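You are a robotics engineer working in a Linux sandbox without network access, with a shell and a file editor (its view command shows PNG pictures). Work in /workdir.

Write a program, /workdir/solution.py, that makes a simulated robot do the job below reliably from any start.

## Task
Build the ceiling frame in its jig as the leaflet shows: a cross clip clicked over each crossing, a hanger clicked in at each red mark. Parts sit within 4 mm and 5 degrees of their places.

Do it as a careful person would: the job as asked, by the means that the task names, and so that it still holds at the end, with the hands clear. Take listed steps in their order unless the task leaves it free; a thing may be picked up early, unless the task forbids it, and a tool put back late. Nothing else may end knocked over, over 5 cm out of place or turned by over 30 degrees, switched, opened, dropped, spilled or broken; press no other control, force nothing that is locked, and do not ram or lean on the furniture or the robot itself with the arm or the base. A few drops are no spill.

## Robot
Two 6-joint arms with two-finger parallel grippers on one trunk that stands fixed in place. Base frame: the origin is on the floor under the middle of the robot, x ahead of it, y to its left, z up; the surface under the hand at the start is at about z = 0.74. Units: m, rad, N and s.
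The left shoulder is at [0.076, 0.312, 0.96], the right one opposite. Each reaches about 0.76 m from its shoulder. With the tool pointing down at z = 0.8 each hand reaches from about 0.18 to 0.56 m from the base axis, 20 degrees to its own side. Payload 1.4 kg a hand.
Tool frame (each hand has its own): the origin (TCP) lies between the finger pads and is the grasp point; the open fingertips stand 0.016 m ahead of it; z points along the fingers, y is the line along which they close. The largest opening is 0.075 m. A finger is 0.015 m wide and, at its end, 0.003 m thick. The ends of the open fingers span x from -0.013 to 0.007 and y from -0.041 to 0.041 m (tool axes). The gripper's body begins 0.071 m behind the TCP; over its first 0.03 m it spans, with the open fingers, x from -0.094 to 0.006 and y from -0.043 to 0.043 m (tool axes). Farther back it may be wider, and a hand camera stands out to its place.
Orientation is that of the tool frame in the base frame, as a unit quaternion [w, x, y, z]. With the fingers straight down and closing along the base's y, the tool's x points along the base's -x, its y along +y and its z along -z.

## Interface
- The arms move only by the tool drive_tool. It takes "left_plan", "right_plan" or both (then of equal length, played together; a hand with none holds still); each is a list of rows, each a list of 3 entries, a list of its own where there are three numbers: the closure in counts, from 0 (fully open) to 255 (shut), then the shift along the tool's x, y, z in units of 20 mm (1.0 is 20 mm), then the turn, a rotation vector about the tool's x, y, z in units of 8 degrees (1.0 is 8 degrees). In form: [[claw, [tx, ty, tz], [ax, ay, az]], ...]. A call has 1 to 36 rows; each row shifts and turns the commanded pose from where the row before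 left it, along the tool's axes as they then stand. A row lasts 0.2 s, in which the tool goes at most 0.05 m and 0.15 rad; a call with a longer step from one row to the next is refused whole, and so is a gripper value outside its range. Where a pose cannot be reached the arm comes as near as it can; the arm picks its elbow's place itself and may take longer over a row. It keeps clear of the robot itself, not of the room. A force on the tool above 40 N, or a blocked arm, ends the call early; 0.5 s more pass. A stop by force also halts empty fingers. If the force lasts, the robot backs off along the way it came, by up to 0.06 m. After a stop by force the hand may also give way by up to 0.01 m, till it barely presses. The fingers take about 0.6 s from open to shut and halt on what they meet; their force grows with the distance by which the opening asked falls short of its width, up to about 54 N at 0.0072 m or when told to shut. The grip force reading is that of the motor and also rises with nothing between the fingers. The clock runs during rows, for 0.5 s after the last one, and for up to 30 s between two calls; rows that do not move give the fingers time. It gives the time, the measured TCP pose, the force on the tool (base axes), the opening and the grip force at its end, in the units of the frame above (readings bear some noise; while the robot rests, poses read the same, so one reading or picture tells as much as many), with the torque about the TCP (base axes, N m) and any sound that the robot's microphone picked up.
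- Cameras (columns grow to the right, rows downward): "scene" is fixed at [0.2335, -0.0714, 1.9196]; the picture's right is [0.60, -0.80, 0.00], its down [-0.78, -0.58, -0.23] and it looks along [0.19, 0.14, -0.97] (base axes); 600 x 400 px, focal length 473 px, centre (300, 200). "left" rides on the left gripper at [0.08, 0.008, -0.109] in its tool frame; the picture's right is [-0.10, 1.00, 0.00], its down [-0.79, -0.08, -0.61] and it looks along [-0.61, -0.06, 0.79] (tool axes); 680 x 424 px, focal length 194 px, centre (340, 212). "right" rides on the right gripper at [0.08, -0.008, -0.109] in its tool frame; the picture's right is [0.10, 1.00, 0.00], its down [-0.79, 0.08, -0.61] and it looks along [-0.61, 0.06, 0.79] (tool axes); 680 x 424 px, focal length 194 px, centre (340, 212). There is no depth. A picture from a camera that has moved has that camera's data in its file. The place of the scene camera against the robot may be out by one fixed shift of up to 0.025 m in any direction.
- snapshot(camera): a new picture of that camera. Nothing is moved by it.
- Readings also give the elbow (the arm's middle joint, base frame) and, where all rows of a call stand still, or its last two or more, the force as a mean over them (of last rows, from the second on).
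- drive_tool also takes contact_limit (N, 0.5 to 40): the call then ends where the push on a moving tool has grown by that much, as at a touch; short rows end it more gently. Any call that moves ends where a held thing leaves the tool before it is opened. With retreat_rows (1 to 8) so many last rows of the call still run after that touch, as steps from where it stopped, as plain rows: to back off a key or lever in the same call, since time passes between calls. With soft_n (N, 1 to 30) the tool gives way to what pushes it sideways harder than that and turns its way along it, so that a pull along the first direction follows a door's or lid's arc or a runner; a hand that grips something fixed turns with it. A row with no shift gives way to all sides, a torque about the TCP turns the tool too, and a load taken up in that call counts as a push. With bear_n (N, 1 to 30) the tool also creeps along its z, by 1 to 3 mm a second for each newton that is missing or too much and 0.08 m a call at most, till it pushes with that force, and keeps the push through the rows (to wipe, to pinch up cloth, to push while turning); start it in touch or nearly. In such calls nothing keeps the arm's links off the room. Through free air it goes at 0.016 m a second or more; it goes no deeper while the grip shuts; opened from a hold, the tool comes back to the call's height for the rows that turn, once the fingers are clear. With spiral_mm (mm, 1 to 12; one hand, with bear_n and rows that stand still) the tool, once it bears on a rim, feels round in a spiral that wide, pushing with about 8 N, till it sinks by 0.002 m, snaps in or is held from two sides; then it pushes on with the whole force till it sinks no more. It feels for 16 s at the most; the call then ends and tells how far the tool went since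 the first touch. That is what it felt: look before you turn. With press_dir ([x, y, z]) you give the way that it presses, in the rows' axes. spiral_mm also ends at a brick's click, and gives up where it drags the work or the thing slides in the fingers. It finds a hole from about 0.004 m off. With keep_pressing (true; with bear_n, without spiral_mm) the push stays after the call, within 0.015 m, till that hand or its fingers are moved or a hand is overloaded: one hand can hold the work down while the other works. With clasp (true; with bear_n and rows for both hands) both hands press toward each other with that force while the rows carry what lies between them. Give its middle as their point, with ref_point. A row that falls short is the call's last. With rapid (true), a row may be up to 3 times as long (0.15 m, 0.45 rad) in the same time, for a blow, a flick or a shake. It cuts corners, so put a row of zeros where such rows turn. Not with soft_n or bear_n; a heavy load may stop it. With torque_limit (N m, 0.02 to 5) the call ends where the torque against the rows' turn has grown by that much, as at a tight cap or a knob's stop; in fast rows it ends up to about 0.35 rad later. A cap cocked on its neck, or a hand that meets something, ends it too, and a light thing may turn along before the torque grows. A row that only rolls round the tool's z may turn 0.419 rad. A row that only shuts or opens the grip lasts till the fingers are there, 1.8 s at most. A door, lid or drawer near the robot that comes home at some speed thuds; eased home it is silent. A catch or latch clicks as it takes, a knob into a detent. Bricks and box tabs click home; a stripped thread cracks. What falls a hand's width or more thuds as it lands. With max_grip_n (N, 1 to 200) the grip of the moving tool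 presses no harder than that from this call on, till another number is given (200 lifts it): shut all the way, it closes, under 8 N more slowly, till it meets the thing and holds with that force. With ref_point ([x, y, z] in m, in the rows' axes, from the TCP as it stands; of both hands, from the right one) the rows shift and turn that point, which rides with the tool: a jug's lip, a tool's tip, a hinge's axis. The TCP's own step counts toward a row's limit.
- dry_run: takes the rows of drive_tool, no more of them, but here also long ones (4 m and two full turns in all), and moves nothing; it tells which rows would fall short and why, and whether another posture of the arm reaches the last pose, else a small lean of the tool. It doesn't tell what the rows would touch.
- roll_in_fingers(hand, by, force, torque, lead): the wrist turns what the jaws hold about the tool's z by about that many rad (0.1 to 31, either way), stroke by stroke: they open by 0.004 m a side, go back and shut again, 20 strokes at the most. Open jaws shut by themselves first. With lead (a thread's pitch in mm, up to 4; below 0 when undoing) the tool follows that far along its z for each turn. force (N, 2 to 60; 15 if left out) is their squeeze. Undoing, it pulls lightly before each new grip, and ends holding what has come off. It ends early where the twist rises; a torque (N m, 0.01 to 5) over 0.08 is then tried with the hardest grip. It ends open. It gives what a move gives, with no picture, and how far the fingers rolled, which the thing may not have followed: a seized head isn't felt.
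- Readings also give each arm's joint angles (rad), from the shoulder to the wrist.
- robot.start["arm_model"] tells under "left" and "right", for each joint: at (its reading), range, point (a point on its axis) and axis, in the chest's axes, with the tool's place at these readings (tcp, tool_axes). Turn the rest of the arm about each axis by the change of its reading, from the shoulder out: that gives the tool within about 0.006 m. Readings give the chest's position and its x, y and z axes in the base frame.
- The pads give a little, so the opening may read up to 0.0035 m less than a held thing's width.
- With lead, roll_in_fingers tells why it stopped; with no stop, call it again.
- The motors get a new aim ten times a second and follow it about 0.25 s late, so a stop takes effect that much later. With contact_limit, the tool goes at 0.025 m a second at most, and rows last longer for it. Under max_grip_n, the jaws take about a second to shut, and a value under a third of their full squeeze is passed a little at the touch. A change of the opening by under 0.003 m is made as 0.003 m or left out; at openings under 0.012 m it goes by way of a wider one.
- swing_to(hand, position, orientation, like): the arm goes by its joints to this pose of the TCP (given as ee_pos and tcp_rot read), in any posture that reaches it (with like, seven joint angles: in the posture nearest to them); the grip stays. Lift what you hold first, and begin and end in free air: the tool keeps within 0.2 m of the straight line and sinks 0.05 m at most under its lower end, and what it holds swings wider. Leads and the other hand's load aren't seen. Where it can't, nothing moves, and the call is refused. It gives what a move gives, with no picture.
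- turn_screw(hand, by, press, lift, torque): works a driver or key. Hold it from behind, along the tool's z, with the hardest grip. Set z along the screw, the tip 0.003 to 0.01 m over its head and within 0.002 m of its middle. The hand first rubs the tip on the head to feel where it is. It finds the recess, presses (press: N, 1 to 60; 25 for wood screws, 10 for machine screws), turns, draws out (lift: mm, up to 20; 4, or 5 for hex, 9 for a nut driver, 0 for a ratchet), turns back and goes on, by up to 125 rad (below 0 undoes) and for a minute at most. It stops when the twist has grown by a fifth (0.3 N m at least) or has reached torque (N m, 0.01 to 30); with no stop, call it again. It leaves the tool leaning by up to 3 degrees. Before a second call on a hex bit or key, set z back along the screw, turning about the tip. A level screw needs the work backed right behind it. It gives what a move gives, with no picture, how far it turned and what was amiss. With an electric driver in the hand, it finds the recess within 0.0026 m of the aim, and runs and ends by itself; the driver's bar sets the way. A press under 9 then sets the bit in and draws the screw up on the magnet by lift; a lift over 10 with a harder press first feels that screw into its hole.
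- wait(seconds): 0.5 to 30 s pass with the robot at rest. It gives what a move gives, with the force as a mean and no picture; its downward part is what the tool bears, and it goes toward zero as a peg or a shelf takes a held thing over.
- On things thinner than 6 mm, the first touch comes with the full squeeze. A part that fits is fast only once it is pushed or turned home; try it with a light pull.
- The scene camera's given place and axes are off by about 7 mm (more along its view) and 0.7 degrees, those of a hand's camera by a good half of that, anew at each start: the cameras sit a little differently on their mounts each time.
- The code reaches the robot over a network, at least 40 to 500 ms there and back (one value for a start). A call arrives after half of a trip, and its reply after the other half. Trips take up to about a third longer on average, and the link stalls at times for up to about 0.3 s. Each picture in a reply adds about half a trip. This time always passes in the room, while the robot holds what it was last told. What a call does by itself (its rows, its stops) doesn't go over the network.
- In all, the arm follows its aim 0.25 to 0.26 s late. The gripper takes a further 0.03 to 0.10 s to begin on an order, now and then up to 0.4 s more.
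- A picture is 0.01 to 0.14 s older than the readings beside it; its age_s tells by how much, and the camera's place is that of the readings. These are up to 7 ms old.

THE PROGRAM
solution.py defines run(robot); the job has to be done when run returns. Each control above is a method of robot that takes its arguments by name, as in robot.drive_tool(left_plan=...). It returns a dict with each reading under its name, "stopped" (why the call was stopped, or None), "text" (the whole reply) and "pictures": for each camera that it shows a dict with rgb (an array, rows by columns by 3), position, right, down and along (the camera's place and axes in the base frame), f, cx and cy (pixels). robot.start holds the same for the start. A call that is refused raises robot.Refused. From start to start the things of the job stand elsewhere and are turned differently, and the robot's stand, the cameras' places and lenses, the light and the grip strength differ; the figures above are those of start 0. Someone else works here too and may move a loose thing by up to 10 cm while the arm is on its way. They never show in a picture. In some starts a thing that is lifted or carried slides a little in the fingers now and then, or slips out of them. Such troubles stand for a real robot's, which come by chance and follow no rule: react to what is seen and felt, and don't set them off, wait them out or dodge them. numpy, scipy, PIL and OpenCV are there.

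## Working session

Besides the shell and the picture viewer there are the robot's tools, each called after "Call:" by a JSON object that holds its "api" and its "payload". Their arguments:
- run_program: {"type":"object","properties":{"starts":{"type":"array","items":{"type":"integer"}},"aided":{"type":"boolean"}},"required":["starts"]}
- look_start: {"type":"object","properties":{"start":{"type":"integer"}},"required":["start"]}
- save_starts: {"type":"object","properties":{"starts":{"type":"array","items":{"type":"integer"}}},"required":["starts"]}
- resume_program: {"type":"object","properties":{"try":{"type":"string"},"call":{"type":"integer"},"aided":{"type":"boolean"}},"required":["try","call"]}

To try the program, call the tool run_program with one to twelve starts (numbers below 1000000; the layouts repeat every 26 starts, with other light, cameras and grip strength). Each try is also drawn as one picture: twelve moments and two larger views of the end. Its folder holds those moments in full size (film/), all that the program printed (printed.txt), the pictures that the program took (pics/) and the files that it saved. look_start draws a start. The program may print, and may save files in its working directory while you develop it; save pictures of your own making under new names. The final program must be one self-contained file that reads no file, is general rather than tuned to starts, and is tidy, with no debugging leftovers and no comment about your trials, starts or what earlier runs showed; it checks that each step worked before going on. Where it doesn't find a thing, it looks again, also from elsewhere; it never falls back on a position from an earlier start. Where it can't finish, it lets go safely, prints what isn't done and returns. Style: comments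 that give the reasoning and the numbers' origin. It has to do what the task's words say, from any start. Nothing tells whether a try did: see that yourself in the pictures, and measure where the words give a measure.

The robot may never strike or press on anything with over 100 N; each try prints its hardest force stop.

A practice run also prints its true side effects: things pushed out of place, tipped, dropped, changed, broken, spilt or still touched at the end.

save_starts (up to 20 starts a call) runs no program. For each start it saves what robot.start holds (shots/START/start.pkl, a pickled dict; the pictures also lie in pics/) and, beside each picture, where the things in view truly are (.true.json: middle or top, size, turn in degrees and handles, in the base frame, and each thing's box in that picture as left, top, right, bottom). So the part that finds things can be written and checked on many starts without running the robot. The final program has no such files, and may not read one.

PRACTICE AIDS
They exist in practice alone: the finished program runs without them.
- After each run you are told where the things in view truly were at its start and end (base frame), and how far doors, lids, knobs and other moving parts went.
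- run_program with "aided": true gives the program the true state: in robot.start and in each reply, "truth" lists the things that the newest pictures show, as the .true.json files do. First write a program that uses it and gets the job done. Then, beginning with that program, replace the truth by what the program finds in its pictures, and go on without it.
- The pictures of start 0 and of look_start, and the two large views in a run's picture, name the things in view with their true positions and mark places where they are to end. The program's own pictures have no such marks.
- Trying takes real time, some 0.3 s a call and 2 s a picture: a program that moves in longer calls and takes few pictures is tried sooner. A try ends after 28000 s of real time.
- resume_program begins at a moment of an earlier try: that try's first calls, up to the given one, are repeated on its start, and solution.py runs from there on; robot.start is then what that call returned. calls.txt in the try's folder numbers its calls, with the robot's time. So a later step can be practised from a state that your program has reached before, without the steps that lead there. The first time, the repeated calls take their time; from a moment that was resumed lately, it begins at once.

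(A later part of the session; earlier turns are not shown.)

View /workdir/v/b.png

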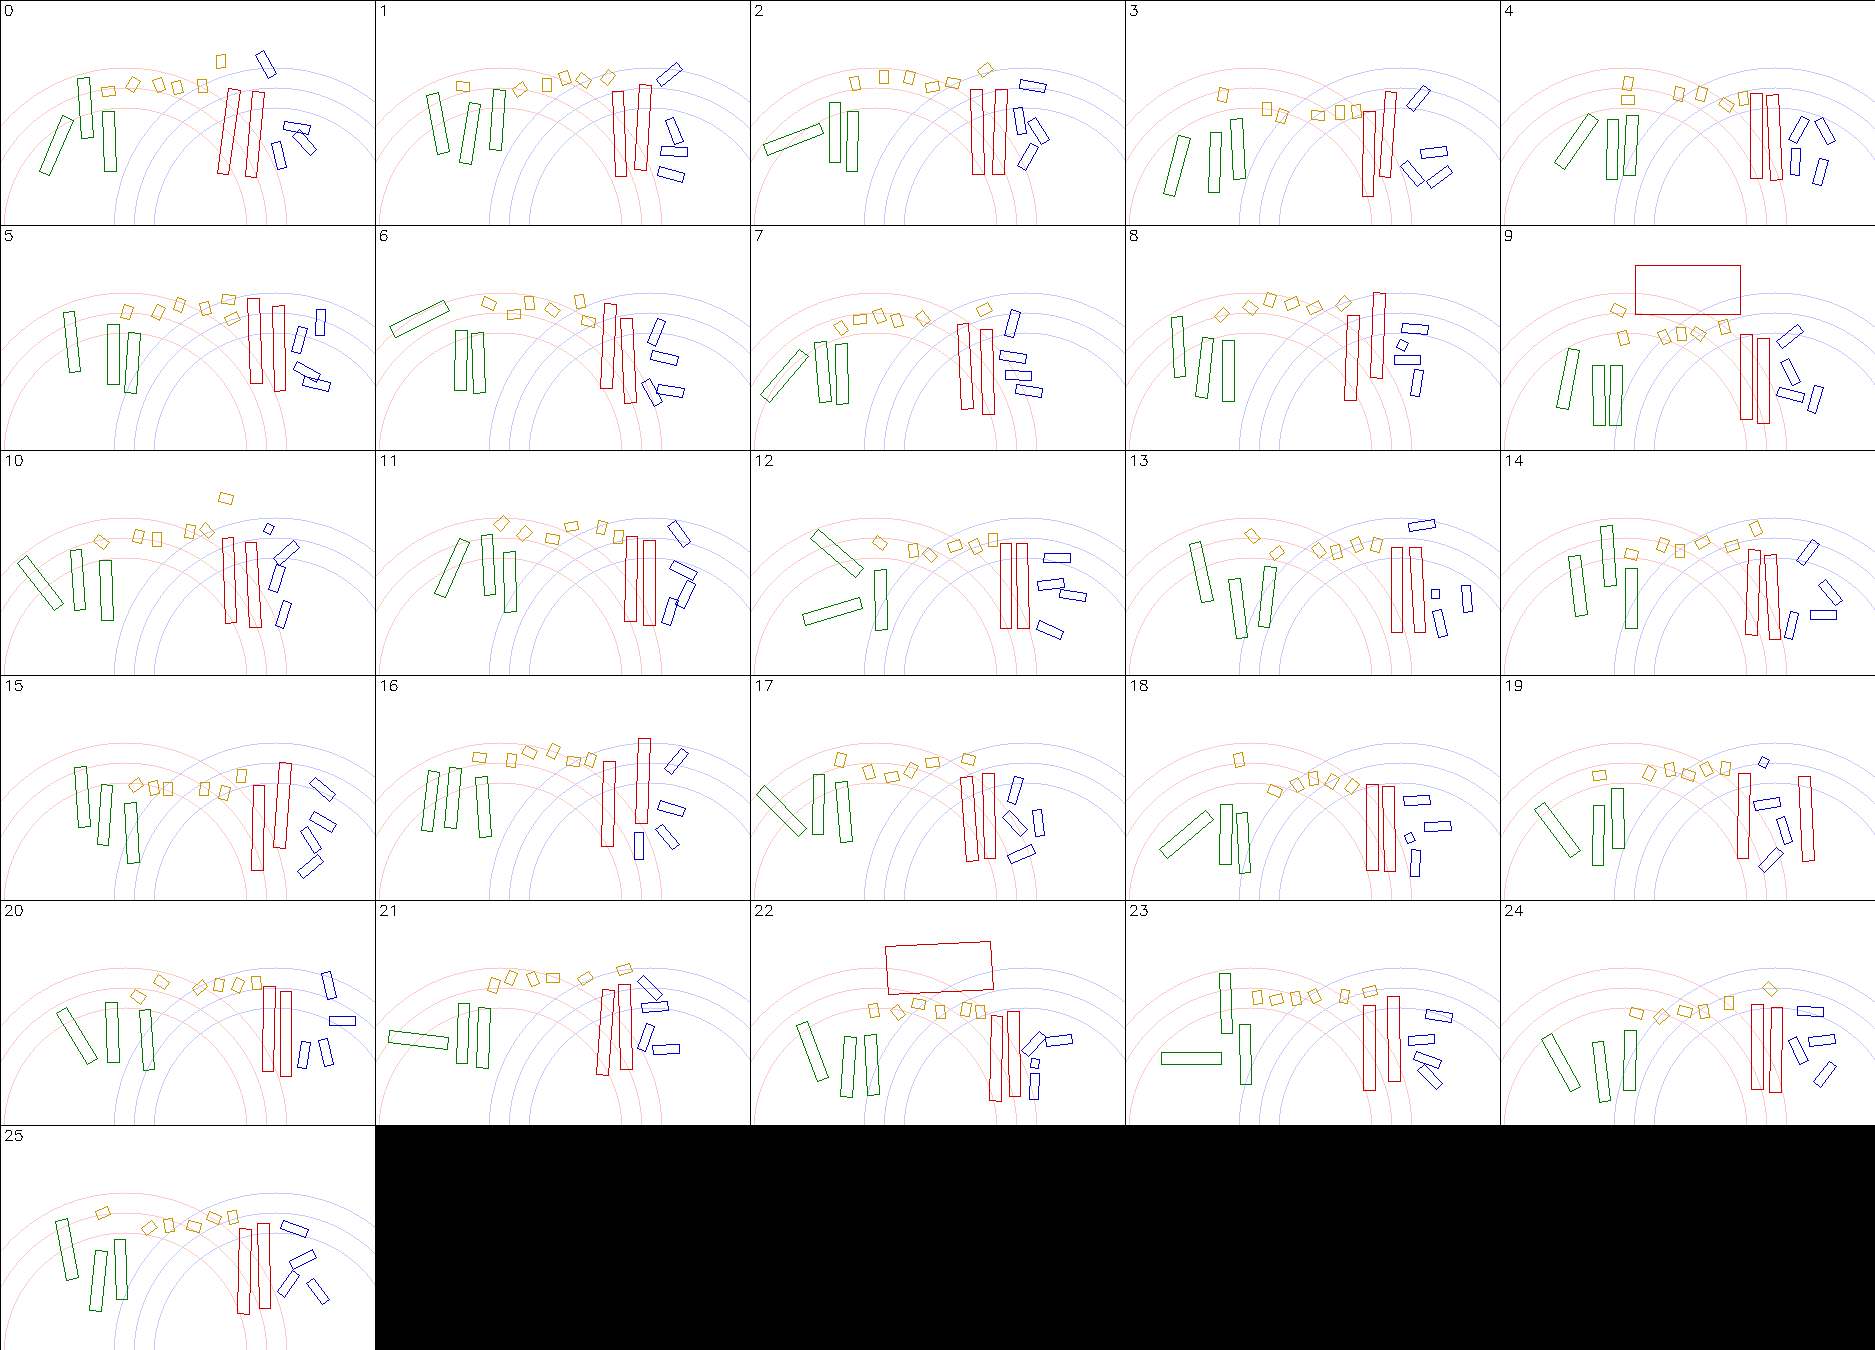

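```bash
cd /workdir; head -75 runs/006_start7/printed.txt | cut -c1-260; python -c "
import pickle,numpy as np
s=pickle.load(open('shots/7/start.pkl','rb'))
print(s.keys()); print(s['arm_model']); print({k:v for k,v in s['pictures']['left'].items() if k!='rgb'})
for i in range(26):
    s=pickle.load(open(f'shots/{i}/start.pkl','rb')); print(i,s['chest position'],s['chest axes'][0],s['left_ee_pos'],s['right_ee_pos'])
"
```

```text
left t 3.4 cmd [0.35 0.2  0.9 ] err mm [-1.  -2.   1.3] deg [-0.4584 -0.2292  0.1146] F [-2.2, 0.1, 0.6] q [0.293, 0.325, 0.0, 1.761, 1.051, 1.566, 0.295] op 0.0749 None []
small steps
(0.001, 0, 0) [0.3491, 0.1986, 0.9002] [0.293, 0.33, 0.0, 1.761, 1.051, 1.564, 0.293] [-3.8, 0.4, -0.4]
(0.001, 0, 0) [0.3499, 0.198, 0.8997] [0.293, 0.333, 0.0, 1.756, 1.051, 1.564, 0.293] [-1.3, 0.7, -0.5]
(0.001, 0, 0) [0.3512, 0.1985, 0.9006] [0.291, 0.335, 0.0, 1.752, 1.052, 1.564, 0.293] [-2.7, 1.1, -1.0]
(0.001, 0, 0) [0.3521, 0.1979, 0.9003] [0.291, 0.339, 0.0, 1.747, 1.051, 1.564, 0.293] [-1.4, 0.2, -0.3]
(0.001, 0, 0) [0.353, 0.1978, 0.9006] [0.291, 0.34, 0.0, 1.744, 1.052, 1.564, 0.293] [-0.3, 0.2, -0.4]
(0.001, 0, 0) [0.3545, 0.1979, 0.8997] [0.29, 0.347, 0.0, 1.737, 1.052, 1.564, 0.291] [-0.6, 0.5, -0.6]
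(0.001, 0, 0) [0.3562, 0.1976, 0.9001] [0.29, 0.353, 0.0, 1.728, 1.058, 1.564, 0.291] [-1.9, 0.5, 0.0]
(0.001, 0, 0) [0.3563, 0.1975, 0.9002] [0.29, 0.353, 0.0, 1.728, 1.056, 1.564, 0.291] [-1.4, -0.1, -0.9]
(-0.001, 0, 0) [0.3564, 0.1975, 0.9002] [0.29, 0.353, 0.0, 1.728, 1.056, 1.564, 0.291] [-0.4, -0.2, 0.2]
(-0.001, 0, 0) [0.3564, 0.1973, 0.9003] [0.29, 0.353, 0.0, 1.728, 1.056, 1.564, 0.291] [0.3, 1.0, -0.4]
(-0.001, 0, 0) [0.3545, 0.1978, 0.8992] [0.29, 0.353, 0.0, 1.735, 1.054, 1.564, 0.291] [0.4, 0.2, 0.3]
(-0.001, 0, 0) [0.3541, 0.1974, 0.8992] [0.291, 0.353, 0.0, 1.735, 1.056, 1.564, 0.293] [1.2, -0.3, -0.1]
(-0.001, 0, 0) [0.3534, 0.1976, 0.899] [0.291, 0.349, 0.0, 1.738, 1.056, 1.564, 0.291] [1.7, -0.8, 0.1]
(-0.001, 0, 0) [0.351, 0.1986, 0.8983] [0.291, 0.344, 0.0, 1.751, 1.052, 1.564, 0.291] [-0.5, -0.7, 0.2]
(-0.001, 0, 0) [0.351, 0.1985, 0.8983] [0.291, 0.344, 0.0, 1.751, 1.052, 1.564, 0.293] [0.5, -0.2, 0.2]
(-0.001, 0, 0) [0.3501, 0.1993, 0.8985] [0.29, 0.339, 0.0, 1.754, 1.052, 1.564, 0.291] [2.3, -0.7, 0.9]
(-0.001, 0, 0) [0.3491, 0.1987, 0.8987] [0.293, 0.337, 0.0, 1.758, 1.052, 1.564, 0.293] [0.2, -0.2, -0.5]
(-0.001, 0, 0) [0.3481, 0.199, 0.8991] [0.293, 0.332, 0.0, 1.761, 1.052, 1.564, 0.293] [0.8, -0.2, 0.8]
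(0, 0, -0.001) [0.3471, 0.1987, 0.8977] [0.295, 0.33, 0.0, 1.77, 1.045, 1.566, 0.293] [0.6, -0.4, 0.3]
(0, 0, -0.001) [0.347, 0.1988, 0.8978] [0.295, 0.33, 0.0, 1.77, 1.045, 1.566, 0.293] [0.6, 0.7, 0.6]
(0, 0, -0.001) [0.347, 0.1989, 0.8966] [0.293, 0.33, 0.0, 1.773, 1.04, 1.566, 0.293] [1.0, -0.2, -1.0]
(0, 0, -0.001) [0.3474, 0.1987, 0.8957] [0.293, 0.33, 0.0, 1.777, 1.035, 1.566, 0.293] [0.6, 0.1, 0.5]
(0, 0, -0.001) [0.3479, 0.1991, 0.8955] [0.291, 0.33, 0.0, 1.778, 1.033, 1.566, 0.293] [2.0, -0.4, -0.4]
(0, 0, -0.001) [0.3471, 0.1991, 0.8944] [0.293, 0.33, 0.0, 1.782, 1.03, 1.566, 0.293] [0.7, -0.6, -0.2]
(0, 0, -0.001) [0.348, 0.1986, 0.8937] [0.293, 0.332, 0.0, 1.784, 1.025, 1.566, 0.293] [0.3, -0.2, 0.5]
(0, 0, -0.001) [0.3474, 0.1987, 0.893] [0.293, 0.332, 0.0, 1.787, 1.021, 1.566, 0.293] [0.1, -0.5, -0.3]
(0, 0, 0.001) [0.3472, 0.1987, 0.8932] [0.293, 0.33, 0.0, 1.787, 1.023, 1.566, 0.293] [0.4, 0.0, 0.3]
(0, 0, 0.001) [0.347, 0.1988, 0.8933] [0.293, 0.33, 0.0, 1.787, 1.025, 1.566, 0.293] [-0.3, -0.6, -0.6]
(0, 0, 0.001) [0.3471, 0.1988, 0.8932] [0.293, 0.33, 0.0, 1.787, 1.025, 1.566, 0.293] [-0.1, -0.4, -0.2]
(0, 0, 0.001) [0.3465, 0.1992, 0.8936] [0.293, 0.33, 0.0, 1.787, 1.026, 1.566, 0.295] [0.7, -0.4, -0.3]
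(0, 0, 0.001) [0.3462, 0.1986, 0.8944] [0.295, 0.33, 0.0, 1.784, 1.03, 1.566, 0.295] [0.2, -0.1, -0.8]
(0, 0, 0.001) [0.346, 0.1988, 0.8953] [0.295, 0.33, 0.0, 1.782, 1.035, 1.566, 0.295] [-0.7, -0.5, 0.0]
(0, 0, 0.001) [0.3468, 0.1984, 0.8965] [0.295, 0.33, 0.0, 1.775, 1.04, 1.566, 0.295] [0.5, 0.1, -0.9]
(0, 0, 0.001) [0.3464, 0.1991, 0.8973] [0.293, 0.328, 0.0, 1.775, 1.044, 1.566, 0.295] [0.0, 0.5, -0.5]
(0, 0, 0.001) [0.3474, 0.1988, 0.8986] [0.293, 0.328, 0.0, 1.77, 1.047, 1.566, 0.295] [0.5, 0.4, -0.1]
(0, 0, 0.001) [0.346, 0.1985, 0.8993] [0.295, 0.326, 0.0, 1.768, 1.052, 1.566, 0.295] [0.5, -0.1, -1.0]
(0, 0.001, 0) [0.3469, 0.1992, 0.8999] [0.293, 0.325, 0.0, 1.768, 1.051, 1.566, 0.295] [0.5, 0.4, -0.3]
(0, 0.001, 0) [0.3469, 0.1997, 0.9] [0.291, 0.325, 0.0, 1.768, 1.051, 1.566, 0.293] [1.6, -0.2, -0.2]
(0, 0.001, 0) [0.347, 0.2004, 0.8999] [0.29, 0.325, 0.0, 1.768, 1.051, 1.566, 0.291] [0.6, -0.6, -0.2]
(0, 0.001, 0) [0.3475, 0.2011, 0.9005] [0.286, 0.321, 0.0, 1.768, 1.051, 1.566, 0.29] [0.6, -0.4, -0.5]
(0, 0.001, 0) [0.3477, 0.2019, 0.9005] [0.284, 0.321, 0.0, 1.77, 1.051, 1.566, 0.286] [0.9, -0.2, -0.6]
(0, 0.001, 0) [0.348, 0.2032, 0.9004] [0.281, 0.321, 0.0, 1.77, 1.051, 1.566, 0.283] [0.7, -0.3, 0.0]
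(0, -0.001, 0) [0.3474, 0.2027, 0.9006] [0.283, 0.321, 0.0, 1.768, 1.052, 1.566, 0.284] [-0.7, 0.0, -0.7]
(0, -0.001, 0) [0.3475, 0.2026, 0.9006] [0.283, 0.321, 0.0, 1.768, 1.052, 1.566, 0.284] [0.5, 0.6, 0.2]
(0, -0.001, 0) [0.3475, 0.2022, 0.9005] [0.284, 0.323, 0.0, 1.768, 1.052, 1.566, 0.284] [-0.8, -0.3, -0.6]
(0, -0.001, 0) [0.3472, 0.2014, 0.9005] [0.286, 0.323, 0.0, 1.768, 1.052, 1.566, 0.286] [-0.4, -0.4, -0.2]
(0, -0.001, 0) [0.347, 0.2006, 0.9007] [0.29, 0.323, 0.0, 1.768, 1.052, 1.566, 0.29] [0.4, 0.3, -1.2]
(0, -0.001, 0) [0.347, 0.2006, 0.9007] [0.29, 0.323, 0.0, 1.768, 1.052, 1.566, 0.29] [0.0, -0.5, 0.0]
(0, -0.001, 0) [0.3468, 0.1995, 0.9008] [0.293, 0.323, 0.0, 1.768, 1.052, 1.566, 0.291] [1.4, 0.9, 0.8]
(0, -0.001, 0) [0.3463, 0.1984, 0.9011] [0.295, 0.323, 0.0, 1.766, 1.054, 1.566, 0.295] [-0.4, 0.0, -0.3]
time 43.70997095108032
UNREACHABLE left [0.42 0.19 0.95] 0.05513858155617039 [0.2496 0.8002 0.862  1.5059 1.5279 0.2456]
left t 44.4 cmd [0.35 0.19 0.86] err mm [ 1.4 -2.3  3.4] deg [-0.3438 -0.3438  0.    ] F [0.0, 0.3, 0.8] q [0.319, 0.391, 0.0, 1.827, 0.916, 1.566, 0.319] op 0.0749 None []
left t 46.8 cmd [0.5  0.19 0.85] err mm [-1.5 -0.7 -1. ] deg [0.4568 0.13   0.04  ] F [-3.3, 0.7, -0.7] q [0.241, 0.794, 0.0, 1.225, 0.958, 1.62, 0.237] op 0.0749 None []
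left t 48.7 cmd [0.42 0.31 0.83] err mm [ 1.4  0.9 -2.8] deg [ 0.4584  0.3438 -0.2292] F [3.2, 0.0, 0.0] q [-0.023, 0.641, 0.0, 1.599, 0.909, 1.578, -0.026] op 0.0749 None []
left t 51.2 cmd [0.42 0.07 0.83] err mm [0.2 1.2 3.7] deg [-0.4584 -0.8021 -0.3438] F [-3.0, 1.1, -0.7] q [0.515, 0.838, 0.0, 1.222, 1.066, 1.571, 0.51] op 0.0749 None []
left t 56.0 cmd [0.42 0.1  0.84] err mm [-2.3 -0.8 -3. ] deg [0.2431 0.7293 0.6483] F [3.6, -2.8, 0.1] q [0.599, 0.737, 0.0, 1.391, 1.026, 1.567, -0.962] op 0.0749 None []
left t 57.6 cmd [0.42 0.   0.85] err mm [-0.2  2.7  2.2] deg [ 0.3031 -0.1877 -0.1314] F [1.7, -1.3, -0.6] q [0.667, 0.731, 0.0, 1.323, 0.869, 1.304, -0.878] op 0.0749 None []
UNREACHABLE left [0.42 0.3  0.84] 0.8351995266112888 [-0.0751 -0.0006  2.4348  0.6735  1.5084 -2.0295]
left t 60.8 cmd [0.32 0.19 0.83] err mm [-1.2 -3.8 -1.6] deg [-0.5266  0.225   0.1006] F [1.0, -0.5, -0.5] q [0.564, 0.218, 0.0, 2.224, 0.698, 1.56, -1.529] op 0.0749 None []
UNREACHABLE left [0.32 0.3  0.83] 0.7699816950858203 [-0.031  -0.355   2.743   0.7517  1.5706 -2.0295]
left t 63.9 cmd [0.47 0.12 0.84] err mm [0.9 0.  0.8] deg [ 0.2841 -0.6712 -0.7394] F [1.0, 0.1, -0.5] q [0.435, 0.77, 0.0, 1.299, 0.923, 1.478, -0.618] op 0.0749 None []
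left t 66.0 cmd [0.42 0.19 0.93] err mm [-1.1 -3.3 -1.6] deg [-0.4052  0.4052  0.6483] F [3.0, -2.0, 1.0] q [0.408, 0.482, 0.0, 1.428, 1.236, 1.562, -1.154] op 0.0749 None []
UNREACHABLE left [0.42 0.19 0.95] 0.055138581556169575 [0.2496 0.8002 0.862  1.5059 1.5279 0.2456]
left t 70.3 cmd [0.3  0.25 0.85] err mm [0.8 2.7 0.2] deg [ 0.3438  0.3438 -0.6875] F [2.9, -0.2, -0.3] q [0.169, 0.202, 0.0, 2.143, 0.803, 1.576, 0.155] op 0.0749 None []
left t 72.7 cmd [0.48 0.3  0.81] err mm [-1.2 -0.9  3. ] deg [-0.3101 -0.4183 -0.0159] F [-0.9, -1.0, 0.0] q [-0.017, 0.695, 0.0, 1.546, 0.74, 1.649, 0.503] op 0.0749 None []
time 82.86518359184265
left t 75.2 cmd [0.42 0.17 0.95] err mm [ 0.9  2.8 -5.5] deg [0.4584 0.5729 0.9167] F [-3.0, 1.1, -1.9] q [0.305, 0.628, 0.0, 1.14, 1.386, 1.576, 0.321] op 0.0749 None []
right t 79.4 cmd [0.4  0.   1.02] err mm [ 0.8 -2.6  0. ] deg [-0.3141  0.0053 -0.8327] F [-2.0, -1.7, -2.1] q [0.63, 0.293, 0.0, 1.422, 0.819, 1.216, -0.464] op 0.0749 None []
left t 83.8 cmd [0.42 0.17 0.95] err mm [ 0.3 -2.2  1.4] deg [-0.0878 -0.0737 -0.873 ] F [1.2, -1.0, 0.0] q [0.236, 0.417, 0.0, 1.433, 1.29, 1.569, 1.618] op 0.0749 None []
left t 85.2 cmd [0.42 0.17 0.95] err mm [-0.4 -1.6  0.8] deg [-0.3088  0.1897 -0.3889] F [0.4, -0.3, -0.5] q [0.234, 0.415, 0.0, 1.438, 1.29, 1.566, 1.623] op 0.0 None []
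left t 86.5 cmd [0.42 0.17 0.95] err mm [-0.4 -1.9  0.8] deg [-0.3088  0.1897 -0.5503] F [0.7, -0.1, -0.3] q [0.234, 0.415, 0.0, 1.438, 1.29, 1.566, 1.623] op 0.037 None []
left t 87.6 cmd [0.42 0.17 0.95] err mm [ 0.5 -1.2  1.2] deg [-0.4108 -0.0454 -0.3889] F [0.4, -0.1, 0.2] q [0.232, 0.414, 0.0, 1.44, 1.286, 1.564, 1.621] op 0.0749 None []
dict_keys(['stopped', 'text', 't', 'left_ee_pos', 'left_tcp_rot', 'left_force', 'left_torque', 'left_opening', 'left_gripper_force', 'left_joint angles', 'left_elbow', 'right_ee_pos', 'right_tcp_rot', 'right_force', 'right_torque', 'right_opening', 'right_gripper_force', 'right_joint angles', 'right_elbow', 'chest position', 'chest axes', 'pictures', 'arm_model'])
{'left': {'at': [-0.80372, 0.06144, 0.0, 1.68285, 1.38876, 1.57795, -0.80233], 'range': [[-2.58309, 3.01942], [-1.53589, 2.05949], [0.0, 0.0], [0.03491, 3.05433], [-1.53589, 1.53589], [0.03491, 3.10669], [-2.05949, 2.05949]], 'point': [[0.06, 0.3, -0.0409], [0.0739, 0.3144, 0.0], [0.0739, 0.3144, 0.0], [0.0851, 0.326, 0.2635], [0.2598, 0.5072, 0.2804], [0.2876, 0.5362, 0.2067], [0.2603, 0.5081, 0.1711]], 'axis': [[0.0, 0.0, -1.0], [-0.72, 0.694, 0.0], [0.0, 0.0, 0.0], [-0.72, 0.694, 0.0], [-0.72, 0.694, 0.0], [0.694, 0.7199, 0.0088], [-0.0009, -0.0113, 0.9999]], 'slides': [False, False, False, False, False, False, False], 'tcp': [0.2164, 0.5095, 0.04], 'tool_axes': [[-1.0, -0.0014, -0.001], [-0.0015, 0.9999, 0.0113], [0.0009, 0.0113, -0.9999]]}, 'right': {'at': [-0.35936, 0.1021, 0.0, 1.77238, 1.26851, 1.58354, -0.35727], 'range': [[-2.58309, 3.01942], [-1.53589, 2.05949], [0.0, 0.0], [0.03491, 3.05433], [-1.53589, 1.53589], [0.03491, 3.10669], [-2.05949, 2.05949]], 'point': [[0.06, -0.3, -0.0409], [0.0787, -0.307, 0.0], [0.0787, -0.307, 0.0], [0.1039, -0.3165, 0.2626], [0.3396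, -0.405, 0.2466], [0.3764, -0.4189, 0.1726], [0.3393, -0.4054, 0.1373]], 'axis': [[0.0, 0.0, 1.0], [0.3516, 0.9361, 0.0], [0.0, 0.0, 0.0], [0.3516, 0.9361, 0.0], [0.3516, 0.9361, 0.0], [-0.9361, 0.3516, 0.0013], [-0.0057, -0.0115, -0.9999]], 'slides': [False, False, False, False, False, False, False], 'tcp': [0.2945, -0.4068, 0.0066], 'tool_axes': [[-1.0, 0.0021, 0.0057], [0.002, 0.9999, -0.0115], [-0.0057, -0.0115, -0.9999]]}}
{'position': array([0.136, 0.515, 1.109]), 'right': array([0.0941, 0.9955, 0.0109]), 'down': array([ 0.7876, -0.0813,  0.6109]), 'along': array([ 0.609 , -0.0489, -0.7916]), 'f': 194.0, 'cx': 340.0, 'cy': 212.0, 'age_s': 0.033}
0 [-0.0001, 0.0001, 0.9598] [1.0, 0.0004, 0.0] [0.2495, 0.478, 0.9694] [0.3112, -0.1224, 0.9706]
1 [-0.0, 0.0, 0.96] [1.0, 0.0004, 0.0] [0.3104, 0.1238, 0.9703] [0.3091, -0.1265, 0.9704]
2 [-0.0001, -0.0, 0.96] [1.0, 0.0, 0.0] [0.2987, 0.1496, 0.9705] [0.2772, -0.4408, 0.992]
3 [0.0001, 0.0001, 0.96] [1.0, 0.0004, 0.0] [0.2618, 0.4608, 0.9701] [0.2614, -0.4643, 0.9688]
4 [0.0001, 0.0001, 0.9602] [1.0, 0.0, 0.0] [0.2696, 0.4532, 1.0221] [0.3409, -0.1977, 0.9702]
5 [-0.0, 0.0001, 0.96] [1.0, 0.0, 0.0] [0.2738, 0.4418, 0.9952] [0.2916, -0.1616, 1.013]
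6 [0.0001, 0.0, 0.9601] [1.0, 0.0, 0.0] [0.2497, 0.4824, 0.9697] [0.2739, -0.4445, 0.9669]
7 [0.0002, -0.0, 0.9601] [1.0, 0.0004, 0.0] [0.2162, 0.5096, 1.0] [0.2946, -0.4066, 0.9667]
8 [0.0001, -0.0002, 0.9599] [1.0, 0.0004, 0.0] [0.3186, 0.2334, 0.9702] [0.2837, -0.4332, 0.9966]
9 [0.0001, -0.0001, 0.9601] [1.0, 0.0, 0.0] [0.335, 0.2104, 0.9708] [0.3057, -0.1326, 0.9905]
10 [0.0001, 0.0002, 0.96] [1.0, 0.0, 0.0] [0.3331, 0.2118, 0.9708] [0.2769, -0.4418, 1.0209]
11 [0.0002, 0.0001, 0.96] [1.0, 0.0, 0.0] [0.2749, 0.4424, 0.9669] [0.2473, -0.4829, 1.0226]
12 [0.0, 0.0001, 0.96] [1.0, 0.0004, 0.0] [0.2796, 0.4352, 0.9693] [0.2953, -0.1561, 0.9706]
13 [-0.0001, -0.0001, 0.96] [1.0, 0.0, 0.0] [0.2859, 0.4267, 0.9675] [0.2333, -0.4953, 0.9695]
14 [-0.0001, -0.0001, 0.9599] [1.0, 0.0004, 0.0] [0.2771, 0.4423, 0.9686] [0.2455, -0.4815, 0.9693]
15 [0.0001, 0.0, 0.9599] [1.0, 0.0, 0.0] [0.2806, 0.4368, 0.9696] [0.346, -0.1893, 0.9705]
16 [-0.0001, -0.0001, 0.96] [1.0, 0.0, 0.0] [0.247, 0.4797, 0.9694] [0.3123, -0.1156, 0.9704]
17 [-0.0001, 0.0, 0.9602] [1.0, 0.0004, 0.0] [0.2267, 0.5, 0.9694] [0.2902, -0.4199, 0.9668]
18 [-0.0, 0.0003, 0.9599] [1.0, 0.0004, 0.0] [0.268, 0.4543, 1.0245] [0.302, -0.1422, 1.0143]
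19 [-0.0, -0.0002, 0.9601] [1.0, 0.0004, 0.0] [0.2982, 0.1502, 0.9707] [0.3087, -0.1337, 0.9723]
20 [0.0, -0.0, 0.96] [1.0, 0.0, 0.0] [0.2849, 0.4256, 0.9675] [0.3143, -0.2346, 0.9701]
21 [-0.0002, 0.0, 0.96] [1.0, 0.0004, 0.0] [0.299, 0.1484, 0.9707] [0.2768, -0.4406, 0.9906]
22 [0.0, 0.0, 0.96] [1.0, 0.0004, 0.0] [0.3458, 0.1891, 0.9704] [0.3066, -0.1286, 0.9706]
23 [0.0003, -0.0001, 0.96] [1.0, 0.0, 0.0] [0.2649, 0.4571, 1.0177] [0.3104, -0.1203, 0.9705]
24 [0.0, 0.0001, 0.9601] [1.0, 0.0, 0.0] [0.2563, 0.0912, 1.0251] [0.3285, -0.2186, 0.9707]
25 [0.0001, -0.0, 0.9601] [1.0, 0.0004, 0.0] [0.2615, 0.466, 0.9693] [0.3059, -0.1322, 0.9703]
```

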